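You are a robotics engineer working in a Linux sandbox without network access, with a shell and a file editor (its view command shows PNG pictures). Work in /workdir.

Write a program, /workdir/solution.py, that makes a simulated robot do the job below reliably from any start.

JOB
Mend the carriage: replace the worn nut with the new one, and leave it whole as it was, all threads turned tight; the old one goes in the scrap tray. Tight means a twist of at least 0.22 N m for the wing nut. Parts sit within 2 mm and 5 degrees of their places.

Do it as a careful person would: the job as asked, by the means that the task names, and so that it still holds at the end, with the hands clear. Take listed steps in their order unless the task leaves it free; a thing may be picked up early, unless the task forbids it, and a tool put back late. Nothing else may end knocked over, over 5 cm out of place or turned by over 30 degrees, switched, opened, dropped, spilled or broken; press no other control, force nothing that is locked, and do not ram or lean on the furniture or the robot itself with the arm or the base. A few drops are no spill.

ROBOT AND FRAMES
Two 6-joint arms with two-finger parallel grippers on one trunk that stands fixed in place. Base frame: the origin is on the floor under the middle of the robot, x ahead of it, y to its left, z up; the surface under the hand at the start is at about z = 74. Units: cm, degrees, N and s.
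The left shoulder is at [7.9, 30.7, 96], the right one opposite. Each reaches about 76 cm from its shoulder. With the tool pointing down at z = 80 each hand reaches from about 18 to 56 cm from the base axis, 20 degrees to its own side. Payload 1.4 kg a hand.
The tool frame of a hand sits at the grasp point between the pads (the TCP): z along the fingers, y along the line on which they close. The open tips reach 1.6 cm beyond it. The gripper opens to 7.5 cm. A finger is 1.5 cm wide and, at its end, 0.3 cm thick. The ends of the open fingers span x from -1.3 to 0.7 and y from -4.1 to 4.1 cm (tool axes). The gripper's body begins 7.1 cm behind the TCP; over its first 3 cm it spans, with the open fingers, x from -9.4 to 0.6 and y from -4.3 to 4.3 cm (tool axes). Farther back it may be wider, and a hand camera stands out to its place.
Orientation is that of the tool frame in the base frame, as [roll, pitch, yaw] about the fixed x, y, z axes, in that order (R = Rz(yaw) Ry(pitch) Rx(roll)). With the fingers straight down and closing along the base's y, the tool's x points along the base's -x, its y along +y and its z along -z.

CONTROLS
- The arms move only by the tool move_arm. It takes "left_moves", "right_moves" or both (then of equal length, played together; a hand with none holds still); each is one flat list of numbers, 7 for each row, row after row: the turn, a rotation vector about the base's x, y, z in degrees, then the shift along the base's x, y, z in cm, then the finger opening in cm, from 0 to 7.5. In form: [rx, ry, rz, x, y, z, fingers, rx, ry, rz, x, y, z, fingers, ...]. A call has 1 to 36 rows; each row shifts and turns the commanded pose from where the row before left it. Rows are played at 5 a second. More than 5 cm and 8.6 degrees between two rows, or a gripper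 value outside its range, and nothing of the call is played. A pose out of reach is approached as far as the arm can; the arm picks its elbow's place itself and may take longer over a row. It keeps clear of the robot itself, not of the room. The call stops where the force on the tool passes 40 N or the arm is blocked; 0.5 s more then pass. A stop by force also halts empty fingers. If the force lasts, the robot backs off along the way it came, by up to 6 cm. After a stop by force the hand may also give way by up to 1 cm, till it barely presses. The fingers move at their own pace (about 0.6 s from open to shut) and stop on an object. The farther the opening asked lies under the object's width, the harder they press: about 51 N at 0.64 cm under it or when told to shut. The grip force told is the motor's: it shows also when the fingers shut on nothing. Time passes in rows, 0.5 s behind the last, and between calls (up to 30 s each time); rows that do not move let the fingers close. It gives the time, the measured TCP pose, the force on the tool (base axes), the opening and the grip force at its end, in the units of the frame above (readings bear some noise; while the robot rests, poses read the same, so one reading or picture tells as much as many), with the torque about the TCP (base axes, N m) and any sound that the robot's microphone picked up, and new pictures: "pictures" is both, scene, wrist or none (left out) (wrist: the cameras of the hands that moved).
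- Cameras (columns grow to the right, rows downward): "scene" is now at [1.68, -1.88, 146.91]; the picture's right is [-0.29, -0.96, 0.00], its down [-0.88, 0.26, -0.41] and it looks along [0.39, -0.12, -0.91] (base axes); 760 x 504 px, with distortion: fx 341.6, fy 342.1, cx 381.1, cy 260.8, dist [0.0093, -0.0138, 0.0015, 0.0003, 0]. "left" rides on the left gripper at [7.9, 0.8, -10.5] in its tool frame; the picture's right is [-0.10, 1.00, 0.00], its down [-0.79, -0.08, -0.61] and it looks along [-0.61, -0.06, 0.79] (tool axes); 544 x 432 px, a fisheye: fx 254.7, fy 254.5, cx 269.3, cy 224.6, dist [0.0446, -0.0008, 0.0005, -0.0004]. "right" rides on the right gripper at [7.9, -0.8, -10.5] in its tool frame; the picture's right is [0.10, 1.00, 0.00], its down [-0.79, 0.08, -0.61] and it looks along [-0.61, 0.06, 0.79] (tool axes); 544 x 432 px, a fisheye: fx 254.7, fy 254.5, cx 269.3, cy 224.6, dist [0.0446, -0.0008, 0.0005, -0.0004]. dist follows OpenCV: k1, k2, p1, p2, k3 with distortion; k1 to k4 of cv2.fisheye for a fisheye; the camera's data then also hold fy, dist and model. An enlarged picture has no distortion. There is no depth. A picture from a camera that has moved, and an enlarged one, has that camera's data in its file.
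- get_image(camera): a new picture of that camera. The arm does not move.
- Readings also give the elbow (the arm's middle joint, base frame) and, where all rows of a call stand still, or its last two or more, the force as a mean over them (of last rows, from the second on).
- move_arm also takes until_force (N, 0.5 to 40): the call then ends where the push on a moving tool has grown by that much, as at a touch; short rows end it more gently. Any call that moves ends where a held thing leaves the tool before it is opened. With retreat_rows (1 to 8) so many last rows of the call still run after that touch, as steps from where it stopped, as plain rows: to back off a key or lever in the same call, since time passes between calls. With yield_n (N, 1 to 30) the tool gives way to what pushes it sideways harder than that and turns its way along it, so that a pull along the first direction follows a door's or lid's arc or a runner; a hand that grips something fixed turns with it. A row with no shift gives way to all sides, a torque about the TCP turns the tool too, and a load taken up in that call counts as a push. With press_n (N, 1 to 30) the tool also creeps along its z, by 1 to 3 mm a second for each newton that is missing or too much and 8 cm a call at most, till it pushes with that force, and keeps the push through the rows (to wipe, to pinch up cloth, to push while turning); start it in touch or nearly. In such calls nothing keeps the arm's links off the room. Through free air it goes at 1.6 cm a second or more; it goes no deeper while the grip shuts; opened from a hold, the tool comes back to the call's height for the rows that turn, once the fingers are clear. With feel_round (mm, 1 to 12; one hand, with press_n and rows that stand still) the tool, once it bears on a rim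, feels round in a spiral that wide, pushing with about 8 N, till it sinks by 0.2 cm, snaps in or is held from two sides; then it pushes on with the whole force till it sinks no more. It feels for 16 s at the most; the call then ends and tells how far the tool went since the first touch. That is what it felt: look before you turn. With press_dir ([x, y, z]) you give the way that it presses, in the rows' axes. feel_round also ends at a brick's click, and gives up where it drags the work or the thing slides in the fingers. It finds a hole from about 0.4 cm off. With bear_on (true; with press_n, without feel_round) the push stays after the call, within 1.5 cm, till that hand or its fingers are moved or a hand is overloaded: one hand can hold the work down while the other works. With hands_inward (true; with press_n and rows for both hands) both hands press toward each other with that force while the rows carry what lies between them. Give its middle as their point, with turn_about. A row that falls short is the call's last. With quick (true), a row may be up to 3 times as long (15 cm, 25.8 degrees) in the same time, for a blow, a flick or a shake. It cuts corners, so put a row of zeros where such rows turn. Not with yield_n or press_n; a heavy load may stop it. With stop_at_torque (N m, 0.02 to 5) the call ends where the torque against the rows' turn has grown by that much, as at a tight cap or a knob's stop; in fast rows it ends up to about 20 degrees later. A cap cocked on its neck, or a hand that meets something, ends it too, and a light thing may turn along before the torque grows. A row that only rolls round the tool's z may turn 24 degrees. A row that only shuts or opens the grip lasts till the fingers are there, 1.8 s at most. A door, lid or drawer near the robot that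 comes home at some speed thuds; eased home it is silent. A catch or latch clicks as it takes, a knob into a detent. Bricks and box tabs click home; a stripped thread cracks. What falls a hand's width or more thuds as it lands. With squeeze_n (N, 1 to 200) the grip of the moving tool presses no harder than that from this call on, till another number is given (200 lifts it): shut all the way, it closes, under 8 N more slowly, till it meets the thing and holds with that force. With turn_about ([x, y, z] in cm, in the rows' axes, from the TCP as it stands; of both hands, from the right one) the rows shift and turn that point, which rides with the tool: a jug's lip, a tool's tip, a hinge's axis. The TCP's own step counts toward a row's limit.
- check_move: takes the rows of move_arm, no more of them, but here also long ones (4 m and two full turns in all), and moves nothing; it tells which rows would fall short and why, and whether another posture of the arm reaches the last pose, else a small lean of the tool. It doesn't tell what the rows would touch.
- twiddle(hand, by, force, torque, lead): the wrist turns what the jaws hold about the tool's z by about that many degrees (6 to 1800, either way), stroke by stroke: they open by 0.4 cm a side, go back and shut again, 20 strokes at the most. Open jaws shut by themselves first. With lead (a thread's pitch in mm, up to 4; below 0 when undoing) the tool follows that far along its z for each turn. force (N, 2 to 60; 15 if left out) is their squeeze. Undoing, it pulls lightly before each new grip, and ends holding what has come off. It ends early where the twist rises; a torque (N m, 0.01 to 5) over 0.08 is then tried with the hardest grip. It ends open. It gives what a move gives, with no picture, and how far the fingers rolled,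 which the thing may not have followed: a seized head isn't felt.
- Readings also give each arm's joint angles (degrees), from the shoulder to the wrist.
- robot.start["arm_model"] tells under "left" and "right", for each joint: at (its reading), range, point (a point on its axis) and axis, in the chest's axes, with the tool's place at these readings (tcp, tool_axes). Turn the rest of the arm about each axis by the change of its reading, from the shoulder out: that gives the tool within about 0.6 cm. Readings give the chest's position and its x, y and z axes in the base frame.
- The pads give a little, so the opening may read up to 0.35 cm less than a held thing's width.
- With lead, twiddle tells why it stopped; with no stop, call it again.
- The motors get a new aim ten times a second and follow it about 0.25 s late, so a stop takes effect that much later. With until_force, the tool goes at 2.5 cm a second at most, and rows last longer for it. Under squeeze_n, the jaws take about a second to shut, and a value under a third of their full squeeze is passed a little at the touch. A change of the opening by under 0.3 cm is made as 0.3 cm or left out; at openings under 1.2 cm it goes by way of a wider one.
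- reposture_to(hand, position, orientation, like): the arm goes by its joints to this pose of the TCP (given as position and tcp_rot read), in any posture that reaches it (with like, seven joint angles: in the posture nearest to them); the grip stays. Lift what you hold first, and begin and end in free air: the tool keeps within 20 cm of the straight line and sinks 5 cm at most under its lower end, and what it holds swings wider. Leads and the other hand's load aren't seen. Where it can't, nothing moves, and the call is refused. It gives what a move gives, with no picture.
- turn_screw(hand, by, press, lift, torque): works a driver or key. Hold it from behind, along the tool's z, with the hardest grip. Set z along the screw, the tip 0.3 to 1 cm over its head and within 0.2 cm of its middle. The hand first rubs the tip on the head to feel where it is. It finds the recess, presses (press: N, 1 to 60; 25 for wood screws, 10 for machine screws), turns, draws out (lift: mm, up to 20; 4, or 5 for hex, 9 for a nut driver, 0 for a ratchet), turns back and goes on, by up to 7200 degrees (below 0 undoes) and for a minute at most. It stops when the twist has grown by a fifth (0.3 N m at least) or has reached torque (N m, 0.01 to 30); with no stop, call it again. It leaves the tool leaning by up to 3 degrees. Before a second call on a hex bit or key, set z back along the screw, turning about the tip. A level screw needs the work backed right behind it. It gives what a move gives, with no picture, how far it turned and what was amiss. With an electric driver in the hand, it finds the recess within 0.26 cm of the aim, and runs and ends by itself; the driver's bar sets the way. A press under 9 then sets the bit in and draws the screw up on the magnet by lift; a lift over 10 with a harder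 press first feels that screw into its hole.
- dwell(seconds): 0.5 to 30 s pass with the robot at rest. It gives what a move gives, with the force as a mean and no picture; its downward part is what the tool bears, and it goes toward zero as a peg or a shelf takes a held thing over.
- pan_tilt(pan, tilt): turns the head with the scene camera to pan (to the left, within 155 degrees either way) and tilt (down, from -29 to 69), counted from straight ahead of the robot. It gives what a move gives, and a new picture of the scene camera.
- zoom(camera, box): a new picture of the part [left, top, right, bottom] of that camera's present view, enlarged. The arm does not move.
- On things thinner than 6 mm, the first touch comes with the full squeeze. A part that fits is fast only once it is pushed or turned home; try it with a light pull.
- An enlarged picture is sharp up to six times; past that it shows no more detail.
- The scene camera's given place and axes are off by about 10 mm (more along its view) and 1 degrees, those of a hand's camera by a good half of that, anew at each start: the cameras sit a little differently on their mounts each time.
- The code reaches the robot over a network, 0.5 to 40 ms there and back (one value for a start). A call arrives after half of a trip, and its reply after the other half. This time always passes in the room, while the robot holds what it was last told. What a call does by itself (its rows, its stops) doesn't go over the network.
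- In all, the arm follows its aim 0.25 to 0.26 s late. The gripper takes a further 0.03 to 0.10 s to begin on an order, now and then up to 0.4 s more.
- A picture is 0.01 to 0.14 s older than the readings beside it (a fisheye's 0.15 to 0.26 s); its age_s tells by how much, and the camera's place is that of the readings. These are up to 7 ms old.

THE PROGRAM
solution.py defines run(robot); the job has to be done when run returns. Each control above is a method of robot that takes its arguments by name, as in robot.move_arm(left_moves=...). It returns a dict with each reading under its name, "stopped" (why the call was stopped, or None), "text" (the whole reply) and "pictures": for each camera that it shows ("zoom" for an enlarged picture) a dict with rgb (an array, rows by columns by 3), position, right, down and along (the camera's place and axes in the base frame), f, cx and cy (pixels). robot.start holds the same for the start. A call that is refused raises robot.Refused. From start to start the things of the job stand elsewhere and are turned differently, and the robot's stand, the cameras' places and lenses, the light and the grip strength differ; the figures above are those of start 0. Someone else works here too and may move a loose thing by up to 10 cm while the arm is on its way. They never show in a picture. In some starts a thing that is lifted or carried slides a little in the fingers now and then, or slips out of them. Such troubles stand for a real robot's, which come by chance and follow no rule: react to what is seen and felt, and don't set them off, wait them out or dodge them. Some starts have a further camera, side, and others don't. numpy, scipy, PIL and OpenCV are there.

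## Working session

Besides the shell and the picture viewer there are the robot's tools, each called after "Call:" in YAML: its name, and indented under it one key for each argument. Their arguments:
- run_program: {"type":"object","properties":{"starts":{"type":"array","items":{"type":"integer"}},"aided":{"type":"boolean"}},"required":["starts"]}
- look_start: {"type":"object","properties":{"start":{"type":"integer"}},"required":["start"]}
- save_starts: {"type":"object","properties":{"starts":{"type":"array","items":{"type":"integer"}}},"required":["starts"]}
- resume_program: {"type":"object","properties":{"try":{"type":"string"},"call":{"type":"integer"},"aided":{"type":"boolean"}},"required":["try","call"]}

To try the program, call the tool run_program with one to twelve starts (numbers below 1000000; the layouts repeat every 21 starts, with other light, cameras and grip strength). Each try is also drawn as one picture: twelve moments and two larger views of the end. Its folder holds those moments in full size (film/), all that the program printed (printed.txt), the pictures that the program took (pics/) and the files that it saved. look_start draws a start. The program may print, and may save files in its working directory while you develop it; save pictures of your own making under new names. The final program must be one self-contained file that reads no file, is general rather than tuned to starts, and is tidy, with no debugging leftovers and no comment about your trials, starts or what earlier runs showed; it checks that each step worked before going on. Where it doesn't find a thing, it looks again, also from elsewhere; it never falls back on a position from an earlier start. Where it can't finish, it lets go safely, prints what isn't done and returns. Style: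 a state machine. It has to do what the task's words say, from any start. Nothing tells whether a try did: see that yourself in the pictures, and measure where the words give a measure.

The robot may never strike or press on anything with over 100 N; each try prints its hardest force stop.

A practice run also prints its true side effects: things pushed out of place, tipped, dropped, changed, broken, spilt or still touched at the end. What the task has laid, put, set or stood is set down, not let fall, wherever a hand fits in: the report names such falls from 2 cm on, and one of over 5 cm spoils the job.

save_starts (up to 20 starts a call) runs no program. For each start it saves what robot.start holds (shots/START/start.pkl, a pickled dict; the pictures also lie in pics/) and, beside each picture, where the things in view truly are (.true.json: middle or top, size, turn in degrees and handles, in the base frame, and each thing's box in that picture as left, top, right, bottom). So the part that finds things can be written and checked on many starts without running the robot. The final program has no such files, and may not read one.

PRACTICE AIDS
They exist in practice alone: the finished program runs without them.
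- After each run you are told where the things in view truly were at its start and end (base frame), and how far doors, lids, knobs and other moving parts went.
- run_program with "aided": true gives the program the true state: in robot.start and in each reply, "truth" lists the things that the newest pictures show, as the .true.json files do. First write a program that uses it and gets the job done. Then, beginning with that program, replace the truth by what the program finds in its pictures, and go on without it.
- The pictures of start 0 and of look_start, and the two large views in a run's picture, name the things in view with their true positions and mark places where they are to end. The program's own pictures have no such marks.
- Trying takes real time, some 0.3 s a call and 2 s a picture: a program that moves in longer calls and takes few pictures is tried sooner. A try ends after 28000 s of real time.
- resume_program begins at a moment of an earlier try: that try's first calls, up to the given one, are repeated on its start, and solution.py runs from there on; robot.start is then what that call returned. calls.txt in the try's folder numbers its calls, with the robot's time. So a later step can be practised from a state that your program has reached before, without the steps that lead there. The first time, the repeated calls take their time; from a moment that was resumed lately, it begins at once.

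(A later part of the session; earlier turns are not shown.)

View /workdir/pics/newnut.png

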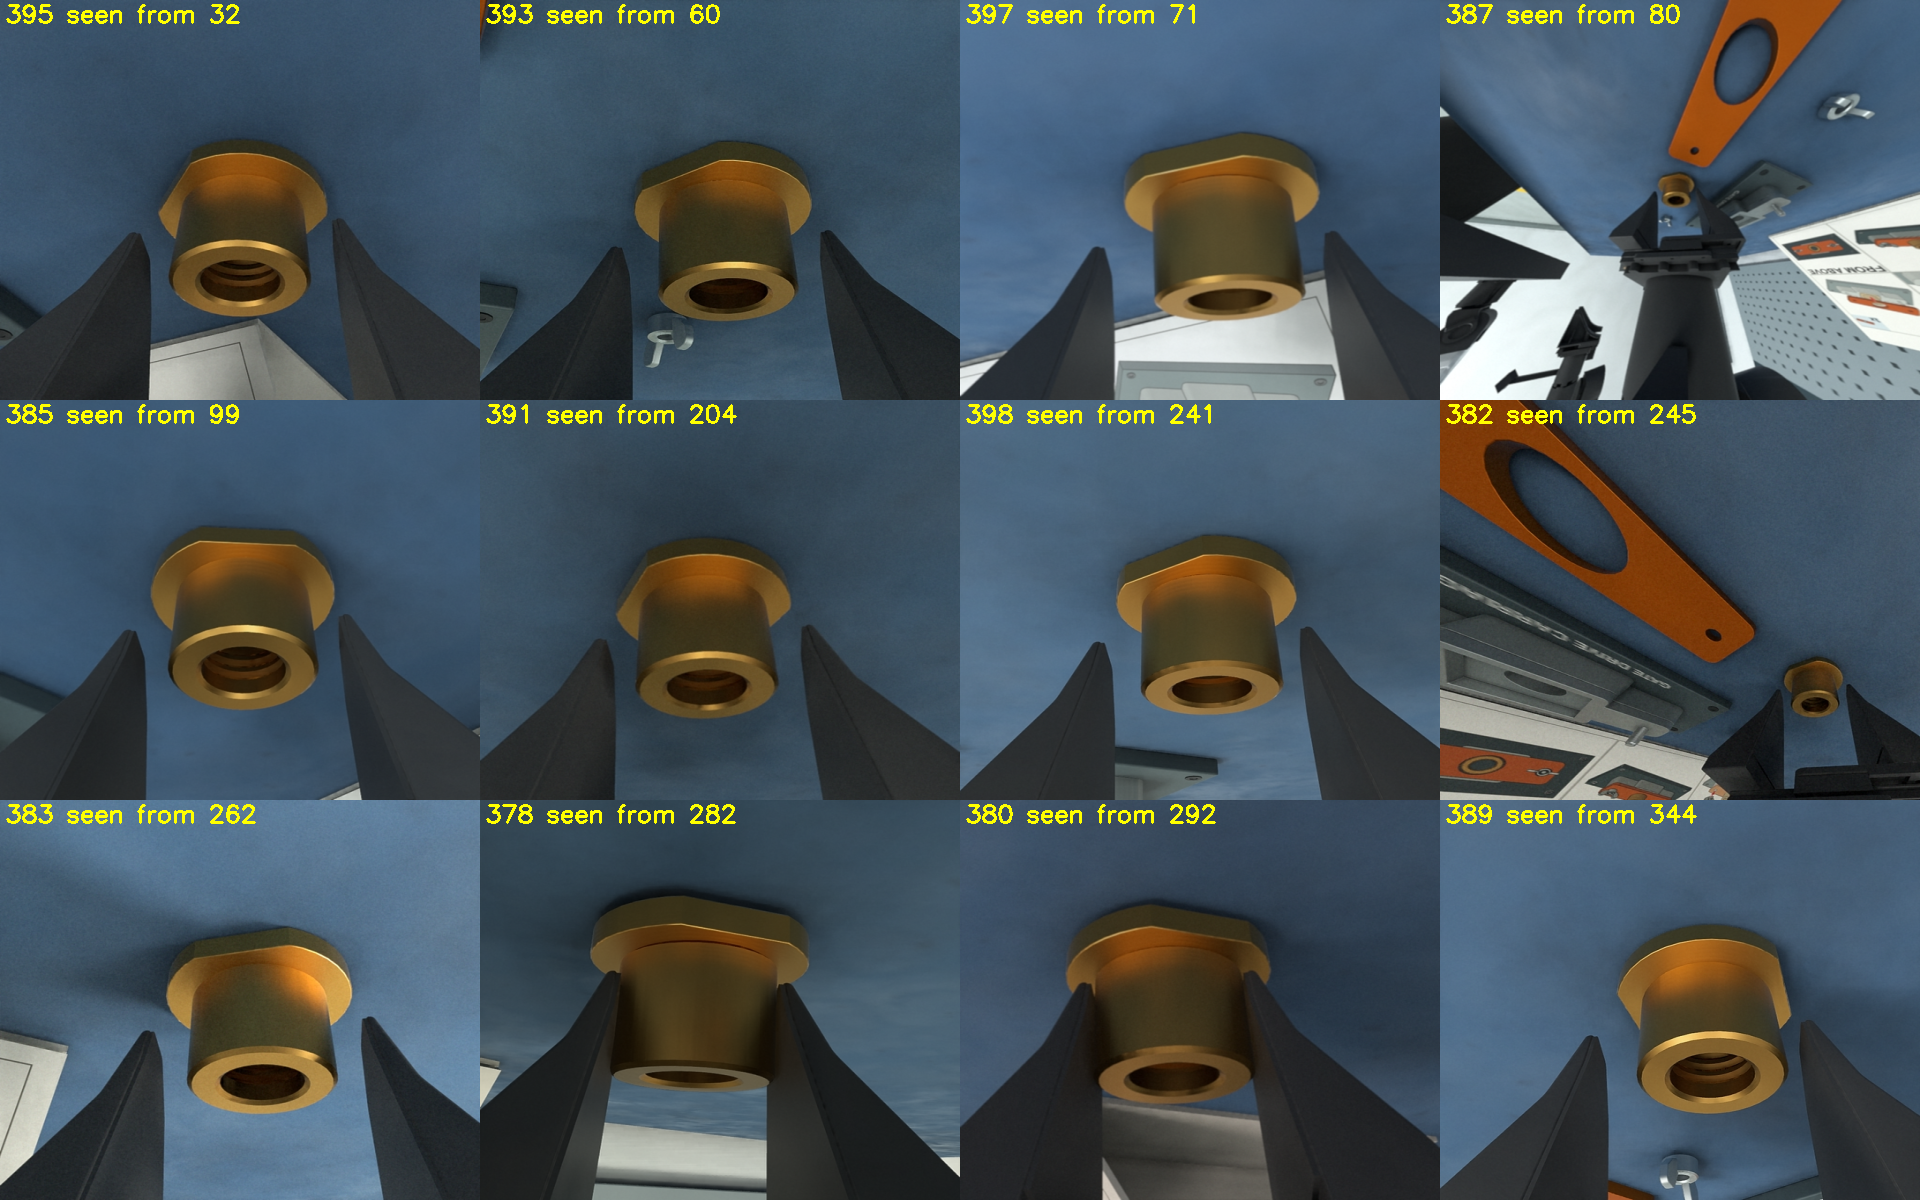

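Call:
run_program:
  starts: [400,402,405,407,409,411,413,415,417,414,410,419]
  aided: false

```text
start 400: the program ran to its end; ended at 1502 s after 1089 calls; force stops 0; side effects: none; picture: runs/060_start400/film.png
truly, at the start (base frame, cm): new nut middle [50.1, 30.9, 76.0], turned -16.0 degrees; keeper plate middle [48.5, -8.0, 78.4], turned -90.0 degrees; wing nut middle [48.5, -1.6, 79.9], turned -90.0 degrees; wing nut middle [48.5, -14.4, 79.9], turned -90.0 degrees; worn nut middle [48.5, -8.0, 79.2], turned -90.0 degrees; scrap tray top [51.0, -44.0, 74.4], turned -93.0 degrees; scrap tray middle [51.0, -44.0, 75.4], turned -93.0 degrees; leaflet middle [72.0, -8.3, 87.3], turned -110.0 degrees
truly, at the end (base frame, cm): new nut middle [48.5, -8.1, 79.2], turned -90.0 degrees; keeper plate middle [48.5, -8.0, 78.4], turned -90.0 degrees; wing nut middle [48.5, -1.6, 79.9], turned 179.0 degrees; wing nut middle [48.5, -14.4, 79.9], turned 160.0 degrees; worn nut middle [51.5, -44.1, 76.4], turned -130.0 degrees; scrap tray top [51.0, -44.0, 74.4], turned -93.0 degrees; scrap tray middle [51.0, -44.0, 75.4], turned -93.0 degrees
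take_off_plate: the right arm was stopped: stopped in row 4 (right hand): the held thing left the tool; the commanded pose is now the measured one
recover: the keeper plate slipped out of the fingers
put_on_plate: the right arm was stopped: stopped in row 7 (right hand): the held thing left the tool; the commanded pose is now the measured one
recover: the keeper plate slipped out of the fingers

start 402: the program ran to its end; ended at 1363 s after 916 calls; force stops 0; side effects: none; picture: runs/060_start402/film.png
truly, at the start (base frame, cm): new nut middle [52.7, 20.8, 76.0], turned -151.0 degrees; keeper plate middle [48.5, -3.0, 78.4], turned -90.0 degrees; wing nut middle [48.5, 3.4, 79.9], turned -90.0 degrees; wing nut middle [48.5, -9.4, 79.9], turned -90.0 degrees; worn nut middle [48.5, -3.0, 79.2], turned -90.0 degrees; scrap tray top [51.0, -39.0, 74.4], turned -93.0 degrees; scrap tray middle [51.0, -39.0, 75.4], turned -93.0 degrees
truly, at the end (base frame, cm): new nut middle [48.5, -3.1, 79.2], turned -90.0 degrees; keeper plate middle [48.6, -3.0, 78.4], turned -90.0 degrees; wing nut middle [48.5, 3.4, 79.9], turned -50.0 degrees; wing nut middle [48.5, -9.4, 79.9], turned 165.0 degrees; worn nut middle [51.6, -39.2, 76.4], turned -122.0 degrees; scrap tray top [51.0, -39.0, 74.4], turned -93.0 degrees; scrap tray middle [51.0, -39.0, 75.4], turned -93.0 degrees

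start 405: the program ran to its end; ended at 1358 s after 955 calls; force stops 0; side effects: none; picture: runs/060_start405/film.png
truly, at the start (base frame, cm): new nut middle [61.5, 14.6, 76.0], turned -122.0 degrees; keeper plate middle [48.5, 12.0, 78.4], turned -90.0 degrees; wing nut middle [48.5, 18.4, 79.9], turned -90.0 degrees; wing nut middle [48.5, 5.6, 79.9], turned -90.0 degrees; worn nut middle [48.5, 12.0, 79.2], turned -90.0 degrees; scrap tray top [51.0, -24.0, 74.4], turned -93.0 degrees; scrap tray middle [51.0, -24.0, 75.4], turned -93.0 degrees
truly, at the end (base frame, cm): new nut middle [48.5, 11.9, 79.2], turned -90.0 degrees; keeper plate middle [48.5, 12.0, 78.4], turned -90.0 degrees; wing nut middle [48.5, 18.4, 79.9], turned -44.0 degrees; wing nut middle [48.5, 5.6, 79.9], turned -61.0 degrees; worn nut middle [52.0, -24.0, 76.4], turned -111.0 degrees; scrap tray top [51.0, -24.0, 74.4], turned -93.0 degrees; scrap tray middle [51.0, -24.0, 75.4], turned -93.0 degrees

start 407: the program ran to its end; ended at 1416 s after 967 calls; force stops 0; side effects: none; picture: runs/060_start407/film.png
truly, at the start (base frame, cm): new nut middle [43.2, 28.9, 76.0], turned -153.0 degrees; keeper plate middle [48.5, 2.0, 78.4], turned -90.0 degrees; wing nut middle [48.5, 8.4, 79.9], turned -90.0 degrees; wing nut middle [48.5, -4.4, 79.9], turned -90.0 degrees; worn nut middle [48.5, 2.0, 79.2], turned -90.0 degrees; scrap tray top [51.0, -34.0, 74.4], turned -93.0 degrees; scrap tray middle [51.0, -34.0, 75.4], turned -93.0 degrees; leaflet middle [72.1, 9.7, 87.3], turned -88.0 degrees
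truly, at the end (base frame, cm): new nut middle [48.5, 2.0, 79.2], turned -90.0 degrees; keeper plate middle [48.5, 2.0, 78.4], turned -90.0 degrees; wing nut middle [48.5, 8.4, 79.9], turned -52.0 degrees; wing nut middle [48.5, -4.4, 79.9], turned 160.0 degrees; worn nut middle [51.5, -34.1, 76.4], turned -122.0 degrees; scrap tray top [51.0, -34.0, 74.4], turned -93.0 degrees; scrap tray middle [51.0, -34.0, 75.4], turned -93.0 degrees

start 409: the program ran to its end; ended at 1330 s after 911 calls; force stops 0; side effects: none; picture: runs/060_start409/film.png
truly, at the start (base frame, cm): new nut middle [34.6, 28.8, 76.0], turned 73.0 degrees; keeper plate middle [48.5, 12.0, 78.4], turned -90.0 degrees; wing nut middle [48.5, 18.4, 79.9], turned -90.0 degrees; wing nut middle [48.5, 5.6, 79.9], turned -90.0 degrees; worn nut middle [48.5, 12.0, 79.2], turned -90.0 degrees; scrap tray top [51.0, -24.0, 74.4], turned -93.0 degrees; scrap tray middle [51.0, -24.0, 75.4], turned -93.0 degrees
truly, at the end (base frame, cm): new nut middle [48.5, 12.0, 79.2], turned 90.0 degrees; keeper plate middle [48.5, 12.0, 78.4], turned -90.0 degrees; wing nut middle [48.5, 18.4, 79.9], turned -48.0 degrees; wing nut middle [48.5, 5.6, 79.9], turned -63.0 degrees; worn nut middle [52.1, -24.0, 76.4], turned -123.0 degrees; scrap tray top [51.0, -24.0, 74.4], turned -93.0 degrees; scrap tray middle [51.0, -24.0, 75.4], turned -93.0 degrees

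start 411: the program ran to its end; ended at 1407 s after 973 calls; force stops 0; side effects: none; picture: runs/060_start411/film.png
truly, at the start (base frame, cm): new nut middle [28.2, 19.8, 76.0], turned 6.0 degrees; keeper plate middle [48.5, 12.0, 78.4], turned -90.0 degrees; wing nut middle [48.5, 18.4, 79.9], turned -90.0 degrees; wing nut middle [48.5, 5.6, 79.9], turned -90.0 degrees; worn nut middle [48.5, 12.0, 79.2], turned -90.0 degrees; scrap tray top [51.0, -24.0, 74.4], turned -93.0 degrees; scrap tray middle [51.0, -24.0, 75.4], turned -93.0 degrees; leaflet middle [71.7, 18.2, 87.3], turned -97.0 degrees
truly, at the end (base frame, cm): new nut middle [48.5, 12.1, 79.2], turned 88.0 degrees; keeper plate middle [48.6, 12.0, 78.4], turned -90.0 degrees; wing nut middle [48.5, 18.4, 79.9], turned -46.0 degrees; wing nut middle [48.5, 5.6, 79.9], turned -64.0 degrees; worn nut middle [52.1, -24.2, 76.4], turned -122.0 degrees; scrap tray top [51.0, -24.0, 74.4], turned -93.0 degrees; scrap tray middle [51.0, -24.0, 75.4], turned -93.0 degrees

start 413: the program ran to its end; ended at 1426 s after 957 calls; force stops 0; side effects: none; picture: runs/060_start413/film.png
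truly, at the start (base frame, cm): new nut middle [47.1, 25.3, 76.0], turned -157.0 degrees; keeper plate middle [48.5, 2.0, 78.4], turned -90.0 degrees; wing nut middle [48.5, 8.4, 79.9], turned -90.0 degrees; wing nut middle [48.5, -4.4, 79.9], turned -90.0 degrees; worn nut middle [48.5, 2.0, 79.2], turned -90.0 degrees; scrap tray top [51.0, -34.0, 74.4], turned -93.0 degrees; scrap tray middle [51.0, -34.0, 75.4], turned -93.0 degrees
truly, at the end (base frame, cm): new nut middle [48.5, 2.0, 79.2], turned -90.0 degrees; keeper plate middle [48.5, 2.0, 78.4], turned -90.0 degrees; wing nut middle [48.5, 8.4, 79.9], turned -50.0 degrees; wing nut middle [48.5, -4.4, 79.9], turned 163.0 degrees; worn nut middle [51.5, -34.1, 76.4], turned -129.0 degrees; scrap tray top [51.0, -34.0, 74.4], turned -93.0 degrees; scrap tray middle [51.0, -34.0, 75.4], turned -93.0 degrees

start 415: the program ran to its end; ended at 1308 s after 920 calls; force stops 0; side effects: none; picture: runs/060_start415/film.png
truly, at the start (base frame, cm): new nut middle [41.7, 32.1, 76.0], turned -178.0 degrees; keeper plate middle [48.5, 12.0, 78.4], turned -90.0 degrees; wing nut middle [48.5, 18.4, 79.9], turned -90.0 degrees; wing nut middle [48.5, 5.6, 79.9], turned -90.0 degrees; worn nut middle [48.5, 12.0, 79.2], turned -90.0 degrees; scrap tray top [51.0, -24.0, 74.4], turned -93.0 degrees; scrap tray middle [51.0, -24.0, 75.4], turned -93.0 degrees
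truly, at the end (base frame, cm): new nut middle [48.5, 12.0, 79.2], turned 90.0 degrees; keeper plate middle [48.5, 12.0, 78.4], turned -90.0 degrees; wing nut middle [48.5, 18.4, 79.9], turned -43.0 degrees; wing nut middle [48.5, 5.6, 79.9], turned -61.0 degrees; worn nut middle [51.9, -24.0, 76.4], turned -125.0 degrees; scrap tray top [51.0, -24.0, 74.4], turned -93.0 degrees; scrap tray middle [51.0, -24.0, 75.4], turned -93.0 degrees

start 417: the program ran to its end; ended at 1403 s after 980 calls; force stops 0; side effects: none; picture: runs/060_start417/film.png
truly, at the start (base frame, cm): new nut middle [60.4, 13.3, 76.0], turned 80.0 degrees; keeper plate middle [48.5, 12.0, 78.4], turned -90.0 degrees; wing nut middle [48.5, 18.4, 79.9], turned -90.0 degrees; wing nut middle [48.5, 5.6, 79.9], turned -90.0 degrees; worn nut middle [48.5, 12.0, 79.2], turned -90.0 degrees; scrap tray top [51.0, -24.0, 74.4], turned -93.0 degrees; scrap tray middle [51.0, -24.0, 75.4], turned -93.0 degrees
truly, at the end (base frame, cm): new nut middle [48.5, 12.0, 79.2], turned 90.0 degrees; keeper plate middle [48.5, 12.0, 78.4], turned -90.0 degrees; wing nut middle [48.5, 18.4, 79.9], turned -49.0 degrees; wing nut middle [48.5, 5.6, 79.9], turned -67.0 degrees; worn nut middle [52.0, -24.0, 76.4], turned -132.0 degrees; scrap tray top [51.0, -24.0, 74.4], turned -93.0 degrees; scrap tray middle [51.0, -24.0, 75.4], turned -93.0 degrees

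start 414: the program ran to its end; ended at 882 s after 533 calls; force stops 0; side effects: none; picture: runs/060_start414/film.png
truly, at the start (base frame, cm): new nut middle [39.9, 21.6, 76.0], turned 148.0 degrees; keeper plate middle [53.5, 7.0, 78.4], turned -90.0 degrees; wing nut middle [53.5, 13.4, 79.9], turned -90.0 degrees; wing nut middle [53.5, 0.6, 79.9], turned -90.0 degrees; worn nut middle [53.5, 7.0, 79.2], turned -90.0 degrees; scrap tray top [56.0, -29.0, 74.4], turned -93.0 degrees; scrap tray middle [56.0, -29.0, 75.4], turned -93.0 degrees
truly, at the end (base frame, cm): new nut middle [39.9, 21.6, 76.0], turned 148.0 degrees; keeper plate middle [35.0, 6.8, 74.4], turned -90.0 degrees; wing nut middle [42.4, 13.0, 75.1], turned -27.0 degrees; wing nut middle [42.8, -0.5, 75.1], turned 47.0 degrees; worn nut middle [64.9, -0.8, 76.2], turned -135.0 degrees; scrap tray top [56.0, -29.0, 74.4], turned -93.0 degrees; scrap tray middle [56.0, -29.0, 75.4], turned -93.0 degrees
scrap_worn_nut: the right arm was stopped: stopped in row 7 (right hand): the held thing left the tool; the commanded pose is now the measured one
recover: the worn nut slipped out of the fingers
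scrap_worn_nut: the worn nut lies on its side
scrap_worn_nut: the worn nut lies on its side
scrap_worn_nut: the worn nut lies on its side
scrap_worn_nut: the worn nut lies on its side
scrap_worn_nut: the worn nut lies on its side
scrap_worn_nut: the worn nut lies on its side
scrap_worn_nut: the worn nut lies on its side
scrap_worn_nut: the worn nut lies on its side
scrap_worn_nut: the worn nut lies on its side
scrap_worn_nut: the worn nut lies on its side
scrap_worn_nut: the worn nut lies on its side
Not done: scrap worn nut, seat new nut, put on plate, put on wing nuts, check scrap tray, clear hands

start 410: the program ran to its end; ended at 1594 s after 1134 calls; force stops 0; side effects: none; picture: runs/060_start410/film.png
truly, at the start (base frame, cm): new nut middle [34.2, 20.6, 76.0], turned 153.0 degrees; keeper plate middle [53.5, 17.0, 78.4], turned -90.0 degrees; wing nut middle [53.5, 23.4, 79.9], turned -90.0 degrees; wing nut middle [53.5, 10.6, 79.9], turned -90.0 degrees; worn nut middle [53.5, 17.0, 79.2], turned -90.0 degrees; scrap tray top [56.0, -19.0, 74.4], turned -93.0 degrees; scrap tray middle [56.0, -19.0, 75.4], turned -93.0 degrees
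truly, at the end (base frame, cm): new nut middle [53.5, 17.0, 79.2], turned -88.0 degrees; keeper plate middle [53.4, 17.0, 78.4], turned -90.0 degrees; wing nut middle [53.5, 23.4, 79.9], turned -39.0 degrees; wing nut middle [53.5, 10.6, 79.9], turned -55.0 degrees; worn nut middle [56.3, -19.0, 76.4], turned -140.0 degrees; scrap tray top [56.0, -19.0, 74.4], turned -93.0 degrees; scrap tray middle [56.0, -19.0, 75.4], turned -93.0 degrees

start 419: the program ran to its end; ended at 1395 s after 951 calls; force stops 0; side effects: none; picture: runs/060_start419/film.png
truly, at the start (base frame, cm): new nut middle [43.0, 28.6, 76.0], turned -119.0 degrees; keeper plate middle [48.5, 2.0, 78.4], turned -90.0 degrees; wing nut middle [48.5, 8.4, 79.9], turned -90.0 degrees; wing nut middle [48.5, -4.4, 79.9], turned -90.0 degrees; worn nut middle [48.5, 2.0, 79.2], turned -90.0 degrees; scrap tray top [51.0, -34.0, 74.4], turned -93.0 degrees; scrap tray middle [51.0, -34.0, 75.4], turned -93.0 degrees
truly, at the end (base frame, cm): new nut middle [48.5, 2.0, 79.2], turned -90.0 degrees; keeper plate middle [48.5, 2.0, 78.4], turned -90.0 degrees; wing nut middle [48.5, 8.4, 79.9], turned -50.0 degrees; wing nut middle [48.5, -4.4, 79.9], turned 157.0 degrees; worn nut middle [51.5, -34.1, 76.4], turned -132.0 degrees; scrap tray top [51.0, -34.0, 74.4], turned -93.0 degrees; scrap tray middle [51.0, -34.0, 75.4], turned -93.0 degrees
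```

View /workdir/runs/060_start414/film.png

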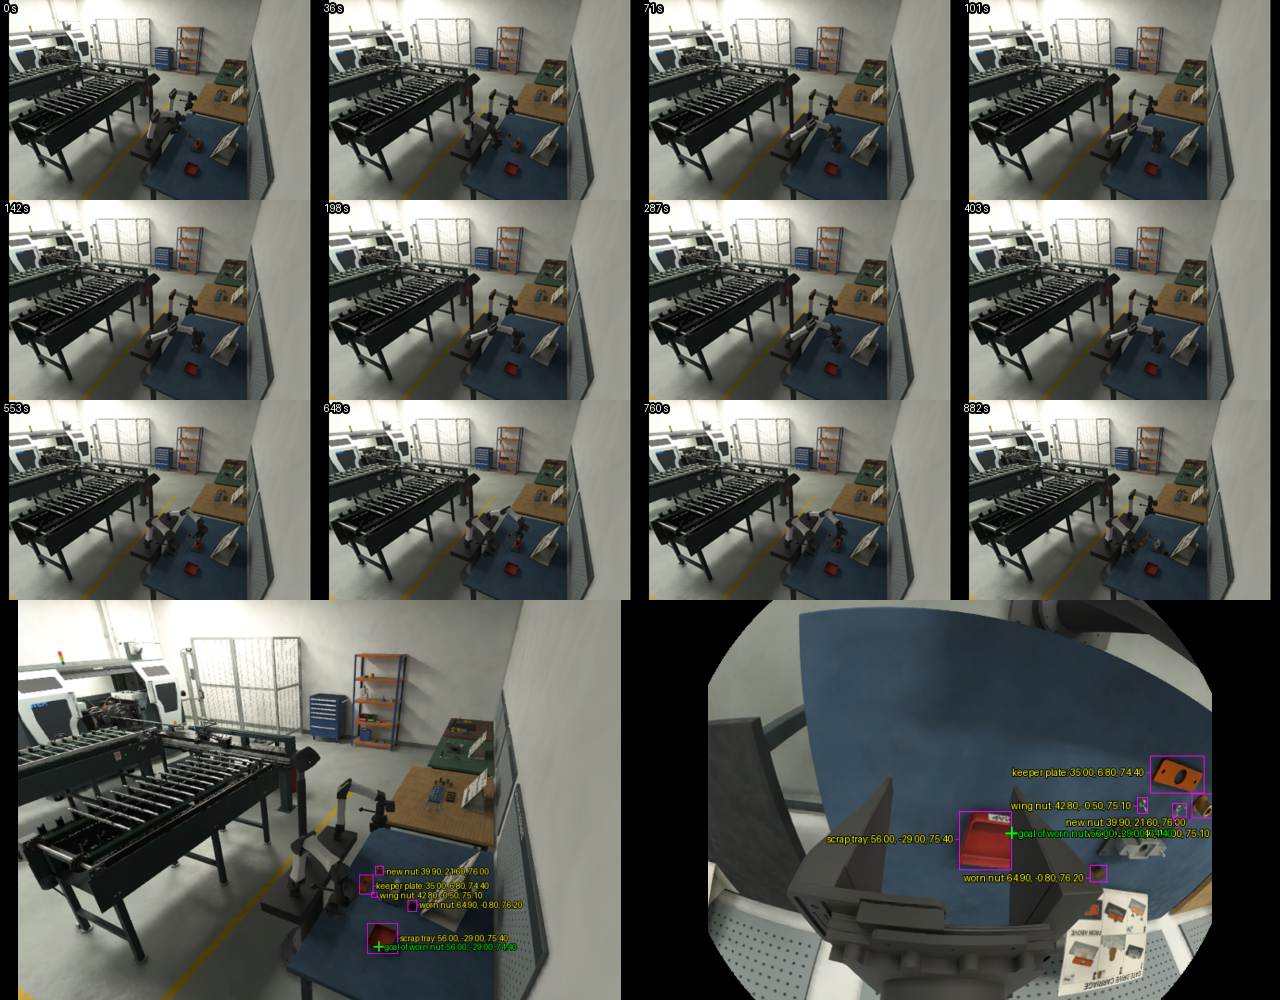

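```bash
cd /workdir; mkdir -p dev/bak/060; cp dev/p?_*.py solution.py dev/bak/060/; cat dev/p6_job.py
```

```text
# ---------------------------------------------------------------- choosing and making moves

YAWS = np.arange(-135, 136, 7.5)
LEANS = (12, 18, 24, 30, 36, 42, 48, 0, -12, -18, -24, -30)
HOVER = 3.5
TIP = 4.5           # degrees by which the new nut is tipped to enter its pocket
DOWN = np.array([0, 0, 0, 0, 0, -1.])
NO_WAY = 100.
FULL_SQUEEZE = 200
LOOKOUTS = [  # x, y (to the arm's own side), z, yaw, lean, opening
    (37, 12, 96, -10, 18, 7.5), (36, 28, 96, -10, 22, 2.5), (31, 24, 95, -20, 0, 5), (35, 0, 95, -30, 10, 6.5),
    (42, 20, 94, 20, 25, 3.5), (34, 38, 94, 15, 10, 7), (44, 6, 94, -40, 25, 4.5), (27, 10, 94, -50, 0, 3)]
VANTAGES = [(0, 7.5), (35, 3.5), (-25, 6), (18, 2.5), (-12, 5), (45, 7)]   # yaw to the arm's own side, opening


@dataclass
class Plan:
    cost: float
    arm: Arm
    lean: float
    yaw: float      # of the tool as it takes the thing
    goal: np.ndarray


class Handler:
    """Finds, picks, carries and puts things with either arm."""

    def __init__(self, robot):
        self.arms = [Arm(robot, side) for side in ('left', 'right')]
        self.bench = Bench()

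    def travel(self, arm, goal, opening=None):
        """Go to a pose low over the things, with the other arm out of the way."""
        for other in self.arms:
            if other is not arm:
                self.withdraw(other)
        self.skim(arm, goal, opening)

    def withdraw(self, arm):
        if not arm.withdrawn:
            self.skim(arm, tool_at((30, arm.sign * 40, TABLE + 22)))
            arm.withdrawn = True

    def skim(self, arm, goal, opening=None):
        points = hand_points(max(arm.width, opening or 0))
        room, step = 3., 3.5
        if arm.load:
            load = np.r_[lattice(2, *arm.load.shape.size[:2]), arm.load.corners()]
            points = np.r_[points, carry(arm.load.offset, load)]
            room, step, opening = 1.4, 2., None
        routes, length = [], norm(arm.miss(goal)[3:5]) + 1
        for detour in (0, 5, 10) if length > 20 else (0,):
            path = np.array([arm.hand] + between(arm.hand, goal, step * length / (length + detour)))
            path[:, 0, 3] -= detour * np.sin(np.linspace(0, np.pi, len(path)))
            X = np.array([carry(H, points) for H in path])
            lift = np.maximum((self.bench.heights(X, 2.) + room - X[..., 2]).max(1), 0)
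            path[:, 2, 3] = np.maximum(path[:, 2, 3], maximum_filter1d((path[:, 2, 3] + lift) * (lift > 0), 3))
            routes.append((lift.max() + 2 * lift.mean() + .2 * detour, detour, path))
        path = min(routes)[2]
        if path[0, 2, 3] > arm.hand[2, 3] + .3:
            arm.glide(path[0])
        lag = (arm.lag if arm.load else arm.lasting_lag) + DOWN * np.clip(arm.lag[5], 0, .8)
        arm.follow([blend(path[0], path[1], .4), *path[1:-1], blend(path[-2], path[-1], .6), path[-1]], lag, opening,
                   step + .5)
        if abs(arm.miss(goal)[5]) > .8:
            arm.glide(goal)

    def costs(self, arm, thing, M, lean, hover=HOVER, opening=None):
        """How awkward a grip on the thing at M is, for each of the tool's yaws."""
        costs = np.full(len(YAWS), NO_WAY)
        offset = M[:2, 3] - arm.chain.points[0, :2]
        if norm(offset) > 75:
            return costs
        ahead = np.degrees(np.arctan2(offset[1], offset[0]))
        poses = [thing.grasp(M, yaw, lean) for yaw in YAWS]
        X = np.array([carry(H, hand_points(opening or thing.grip.opening)) for H in poses])
        room = X[..., 2] - self.bench.heights(X, .8, thing)
        room = np.minimum(room[:, :4].min(1) + 2.5, room[:, 4:].min(1))
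        room[(X[:, :4, 2] < self.bench.heights(X[:, :4], .2, thing) - .4).any(1)] = 0
        first = np.argmin(np.abs(YAWS - ahead))
        for indices in (range(first, len(YAWS)), range(first, -1, -1)):
            q = arm.chain.home
            for i in indices:
                q, slack = arm.slack(poses[i], q)
                if slack > 2:
                    slack = min(slack, arm.slack(shift(z=hover) @ poses[i], q)[1] + 1.5)
                if slack < -8:
                    break
                if slack > 2 and room[i] > 1.2:
                    costs[i] = abs(lean) / 12 + abs(YAWS[i] - ahead) / 120 + 14 / slack + max(0, 2.4 - room[i])
        return costs

    def best_put(self, thing, costs, yaw, goal, any_heading):
        """Cost and pose for putting down at goal a thing gripped at this yaw; the plate keeps its ends' places."""
        M, period = thing.pose, 360 if thing is self.bench.plate else 180
        needed = wrap(heading(goal) - heading(M), period)
        turns = YAWS - yaw if any_heading else needed + np.array([-period, 0, period])
        total = np.interp(yaw + turns, YAWS, costs, NO_WAY, NO_WAY) + np.abs(turns) / 180
        return total.min(), pose(goal[:3, 3]) @ turn(z=heading(M) + turns[total.argmin()])

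    def plan(self, thing, grip, goal, any_heading):
        """The best way for one arm to take a thing to goal with this grip, or None."""
        thing.grip, M, plans = grip, thing.pose, []
        yaws = YAWS if grip.yaw is None else wrap(heading(M) + grip.yaw, 180) + np.array([-180, 0, 180])
        for lean, arm in product(LEANS, self.arms):
            if plans and min(plan.cost for plan in plans) < lean / 6 + .5:
                break
            takes = np.interp(yaws, YAWS, self.costs(arm, thing, M, lean), NO_WAY, NO_WAY)
            if takes.min() < 10:
                puts = self.costs(arm, thing, goal, lean)
                if thing is self.bench.new:
                    puts = np.maximum(puts, self.costs(arm, thing, goal, lean - 1.5 * TIP))
                for yaw, take in zip(yaws, takes):
                    put, end = self.best_put(thing, puts, yaw, goal, any_heading)
                    if max(take, put) < 10:
                        plans.append(Plan(take + put, arm, lean, yaw, end))
        return min(plans, key=lambda plan: plan.cost, default=None)

    def spots(self, thing, near):
        """Bare places on the table, with room for the fingers, nearest first."""
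        bench = self.bench
        a, b = thing.shape.size[:2] if thing is bench.plate else (2.5, 2.5)
        R = flat(bench.carriage.pose, 0)[:3, :3]
        places = lattice(1.5, 12, 33) + (38, 0, TABLE)
        places = places[on_grid(bench.free, places[:, None] + lattice(1, a + 1, b + 1) @ R.T).all(1)]
        around = lattice(1.5, a + 2.5, b + 1.5) @ R.T
        places = places[(bench.heights(places[:, None] + around, 1.2, thing) < TABLE + .1).all(1)]
        spots = []
        for place in sorted(places, key=lambda p: norm(p[:2] - near[:2])):
            if len(spots) < 10 and all(norm(place - spot[:3, 3]) > 4 for spot in spots):
                spots.append(pose(place, R))
        return spots

    def look_out(self, arm, x, y, z, yaw, lean, opening):
        self.travel(arm, tool_at((x, arm.sign * y, z), arm.sign * yaw, lean), opening)

    def look_at(self, thing, yaw=0., opening=7.5, arm=None):
        """Point a hand's camera, by default the nearer one's, at the thing's last place."""
        x, y = thing.pose[:2, 3]
        arm = arm or self.arms[int(y < 0)]
        shoulder = arm.chain.points[0, :2]
        offset = np.array([np.clip(x, 32, 54), y]) - shoulder
        reach, ahead = np.clip(norm(offset) - 2, 26, 54), np.degrees(np.arctan2(offset[1], offset[0]))
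        place = shoulder + offset * reach / norm(offset)
        self.travel(arm, tool_at((*place, TABLE + 16), ahead + arm.sign * yaw, reach - 26), opening)
        return arm

    def find_near(self, thing):
        thing.lost = True
        return any(self.bench.search(self.look_at(thing, *vantage), thing, close=True) for vantage in VANTAGES[:3])

    def find(self, thing):
        """Look for a lost thing: round its last place, then all over the table, where a close look has to agree."""
        last = thing.pose
        if last is not None and self.find_near(thing):
            return
        for arm, lookout in product(self.arms, LOOKOUTS):
            self.look_out(arm, *lookout)
            if self.bench.search(arm, thing, close=False) and self.find_near(thing):
                return
            thing.rest = last
        raise Setback(f'the {thing.name} was not found')

    def close_on(self, arm, H, width, squeeze=FULL_SQUEEZE):
        """Shut the fingers; True if they stop on something this wide, and the hand has not crept up from H."""
        arm.grip(0, squeeze_n=squeeze)
        if arm.width > width + .25:
            arm.grip(0)
        return abs(arm.width - width + .1) < .35 and arm.miss(H)[5] > -.33

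    def check_load(self, arm):
        if not arm.holds:
            raise Setback(f'the {arm.load.name} slipped out of the fingers')

    def hand_for(self, arm, M, exact=True):
        """The hand's pose that brings the load, as it now sits in the fingers, to M."""
        self.check_load(arm)
        if not self.bench.see_held(arm) and exact:
            raise Setback(f'the {arm.load.name} is not seen in the fingers')
        dinsert(self.bench, arm, arm.load, M)  # DEV
        return M @ inv(arm.load.offset)

    def pick(self, thing, plan):
        arm, bench = plan.arm, self.bench
        start = thing.pose

        def grasp(over):
            turned = 0 if thing.grip.yaw is None else heading(thing.pose @ inv(start))
            return thing.grasp(thing.pose, plan.yaw + turned, plan.lean, over)

        def look():
            bench.see_carriage(arm)
            if not bench.see_again(arm, thing):
                thing.lost = True
                raise Setback(f'the {thing.name} is not where it was')

        self.travel(arm, grasp(HOVER), thing.grip.opening)
        look()
        arm.glide(grasp(.4))
        higher = 0.
        for _ in range(6):
            look()
            arm.settle(grasp(higher))
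            if self.close_on(arm, grasp(higher), thing.grip.width) or thing.tumbled and arm.width > 1:
                thing.ride(arm)
                return self.lift_clear(arm)
            higher += .15 * (arm.width > thing.grip.width)
            arm.grip(thing.grip.opening)
        raise Setback(f'the grip on the {thing.name} missed')

    def lift_clear(self, arm):
        """Raise the load straight off whatever passes through it."""
        self.check_load(arm)
        thing, bench = arm.load, self.bench
        clear = thing.pose[2, 3] + .6
        if bench.is_over_seat(thing):
            clear = bench.seat(thing)[2, 3] + self.entry(thing) + .4
        if thing.pose[2, 3] < clear:
            arm.creep(shift(z=clear - thing.pose[2, 3]) @ arm.hand, .8, 3.)
        self.check_load(arm)
        bench.see_held(arm)
        if thing.pose[2, 3] < clear - .4:
            raise Setback(f'the {thing.name} did not come up with the hand')

    def entry(self, thing):
        """The height over its seat at which a part first meets the carriage."""
        if thing in self.bench.wings:
            return STUD_TOP - WING_SEAT
        return NUT_SEAT + NEW_NUT.size[2] - PLATE_SEAT if thing is self.bench.plate else PLATE_SEAT - NUT_SEAT

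    def bring(self, arm, goal, over):
        self.bench.call_roll(arm)
        self.travel(arm, shift(z=over) @ goal @ inv(arm.load.offset))
        self.check_load(arm)
        self.bench.see_carriage(arm)

    def release(self, arm, M, free):
        """Open the fingers once the hand's lag is nearly what it was in free air."""
        thing = arm.load
        arm.ease_off(free + .5)
        thing.lay(M)
        arm.grip(thing.grip.opening)
        arm.lift(HOVER)
        self.bench.see_carriage(arm)

    def let_go(self, arm):
        """Lower whatever the hand holds until it rests, open the fingers and lift them clear."""
        thing = arm.load
        if thing and arm.width > .2:
            arm.creep(shift(z=TABLE - thing.pose[2, 3]) @ arm.hand, .6, .8)
        if thing:
            thing.lay(thing.pose)
            thing.lost = True
        arm.grip(arm.opening or min(arm.width + 1.6, 7.5))
        if arm.hand[2, 3] < TABLE + 12:
            arm.lift(HOVER)

    def set_down(self, arm, goal):
        """Stand the load on a level surface."""
        thing = arm.load
        arm.glide(shift(z=.3) @ self.hand_for(arm, goal, exact=False))
        free = arm.lag[5]
        arm.creep(shift(z=-.3) @ self.hand_for(arm, goal, exact=False), .4, .7)
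        self.check_load(arm)
        self.bench.see_held(arm)
        if min(thing.pose[2, 3], carry(arm.hand, hand_points(arm.width))[:, 2].min()) > goal[2, 3] + .6:
            raise Setback(f'the {thing.name} met something on its way down')
        self.release(arm, flat(thing.pose, goal[2, 3]), free)
        if not self.bench.see_again(arm, thing):
            thing.lost = True
            raise Setback(f'the {thing.name} does not stand where it was put')

    def slide_in(self, arm, target):
        """Slide the load towards the target until it sinks; the push stays light, or friction would hold it."""
        level = arm.hand[2, 3]
        for _ in range(10):
            across = np.clip(.5 * (target - arm.load.pose)[:2, 3], -.25, .25)
            arm.nudge(*[np.r_[0, 0, 0, across, min(-.02, level - arm.hand[2, 3])] / 3] * 3)
            if arm.hand[2, 3] < level - .25 or norm(across) < .08:
                return

    def insert(self, arm, goal):
        """Lower the load onto its seat; the nut, which has no lead-in, is tipped into a corner of its pocket."""
        thing, bench = arm.load, self.bench
        entry, home = self.entry(thing), THREAD if thing in bench.wings else 0

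        def hand_for(M, height):
            bench.see_carriage(arm)
            return shift(z=height) @ self.hand_for(arm, M)

        self.bring(arm, goal, entry + 1.5)
        x, y = np.sign((inv(goal) @ arm.hand)[:2, 2]) * (thing is bench.new)
        for short in (.14, .07, .2, .02, .14, .07):
            tipped = goal @ shift(-short * x, -short * y) @ turn(-TIP * y, TIP * x)
            arm.glide(hand_for(tipped, entry + .7))
            arm.settle(hand_for(tipped, entry + .5), .07, .3, 5)
            free = arm.lag[5]
            arm.creep(hand_for(tipped, home - .15), .3, .6)
            for sticks in range(3):
                H = hand_for(goal, home - .15)
                if bench.height(thing) < home + min(.45, (entry - home) * .55):
                    if tilt(thing.pose) > 3:
                        arm.glide(H)
                    return self.release(arm, flat(thing.pose, goal[2, 3] + home), free + .3)
                if sticks < 2:
                    self.slide_in(arm, goal @ shift(.1 * x, .1 * y))
                    arm.creep(H, .3, .7)
            arm.ease_off(free)
            self.lift_clear(arm)
        raise Setback(f'the {thing.name} does not go in')

    def set_aside(self, arm):
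        """Stand the load on the nearest bare place."""
        thing = arm.load
        lean = np.degrees(np.arccos(-(inv(thing.offset))[2, 2]))
        for spot in self.spots(thing, thing.pose[:3, 3]):
            cost, goal = self.best_put(thing, self.costs(arm, thing, spot, lean), yaw_of(arm.hand), spot,
                                       thing is not self.bench.plate)
            if cost < 10:
                self.bring(arm, goal, 1.4)
                return self.set_down(arm, goal)
        raise Setback(f'there is no room for the {thing.name}')

    def park(self, thing, near):
        """Move a thing to a bare place near this point."""
        for grip, spot in product(thing.shape.grips, self.spots(thing, near)):
            plan = self.plan(thing, grip, spot, thing is not self.bench.plate)
            if plan:
                self.pick(thing, plan)
                self.bring(plan.arm, plan.goal, 1.4)
                return self.set_down(plan.arm, plan.goal)
        raise Setback(f'the {thing.name} cannot be reached')

    def swings(self, thing, arm, way):
        """The widest swing of the hand's lean, down (way 1) or up (way -1), that rights a tumbled thing."""
        top, leans = thing.pose[:3, 2], sorted(LEANS)[::-way]
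        askew = np.abs(wrap(YAWS - np.degrees(np.arctan2(-way * top[1], -way * top[0]))))
        for take in leans:
            misses = askew + NO_WAY * (self.costs(arm, thing, thing.pose, take) > 12)
            if misses.min() > 16:
                continue
            for lean, spot in product(leans[::-1], self.spots(thing, np.array([34, arm.sign * 14]))[:3]):
                costs = self.costs(arm, thing, spot, lean)
                if costs.min() < 10 and way * (take - lean) < tilt(thing.pose) + 6:
                    goal = thing.grasp(spot, YAWS[costs.argmin()], lean)
                    return [Plan(way * (lean - take), arm, take, YAWS[misses.argmin()], goal)]
        return []

    def stand_up(self, thing):
        """Take a tumbled thing from its top side and let it go as nearly upright as the hand can lean."""
        for _ in range(5):
            if not thing.tumbled:
                return
            thing.grip = thing.shape.side_grip
            plans = [plan for arm in self.arms for way in (1, -1) for plan in self.swings(thing, arm, way)]
            if not plans:
                break
            plan = min(plans, key=lambda plan: plan.cost)
            dplan(thing, plan)  # DEV
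            self.pick(thing, plan)
            self.travel(plan.arm, shift(z=2) @ plan.goal)
            self.let_go(plan.arm)
            self.find(thing)
        raise Setback(f'the {thing.name} lies on its side')

    def fetch(self, thing, goal, any_heading):
        """Pick a thing up so that it can be put at goal, by way of the table's middle if need be."""
        for _ in range(2):
            plan = self.plan(thing, thing.shape.grips[0], goal, any_heading)
            dplan(thing, plan)  # DEV
            if plan and plan.lean <= 36:
                self.pick(thing, plan)
                return plan
            self.park(thing, np.array([40., 0]))
        raise Setback(f'the {thing.name} cannot be brought to its place')
```

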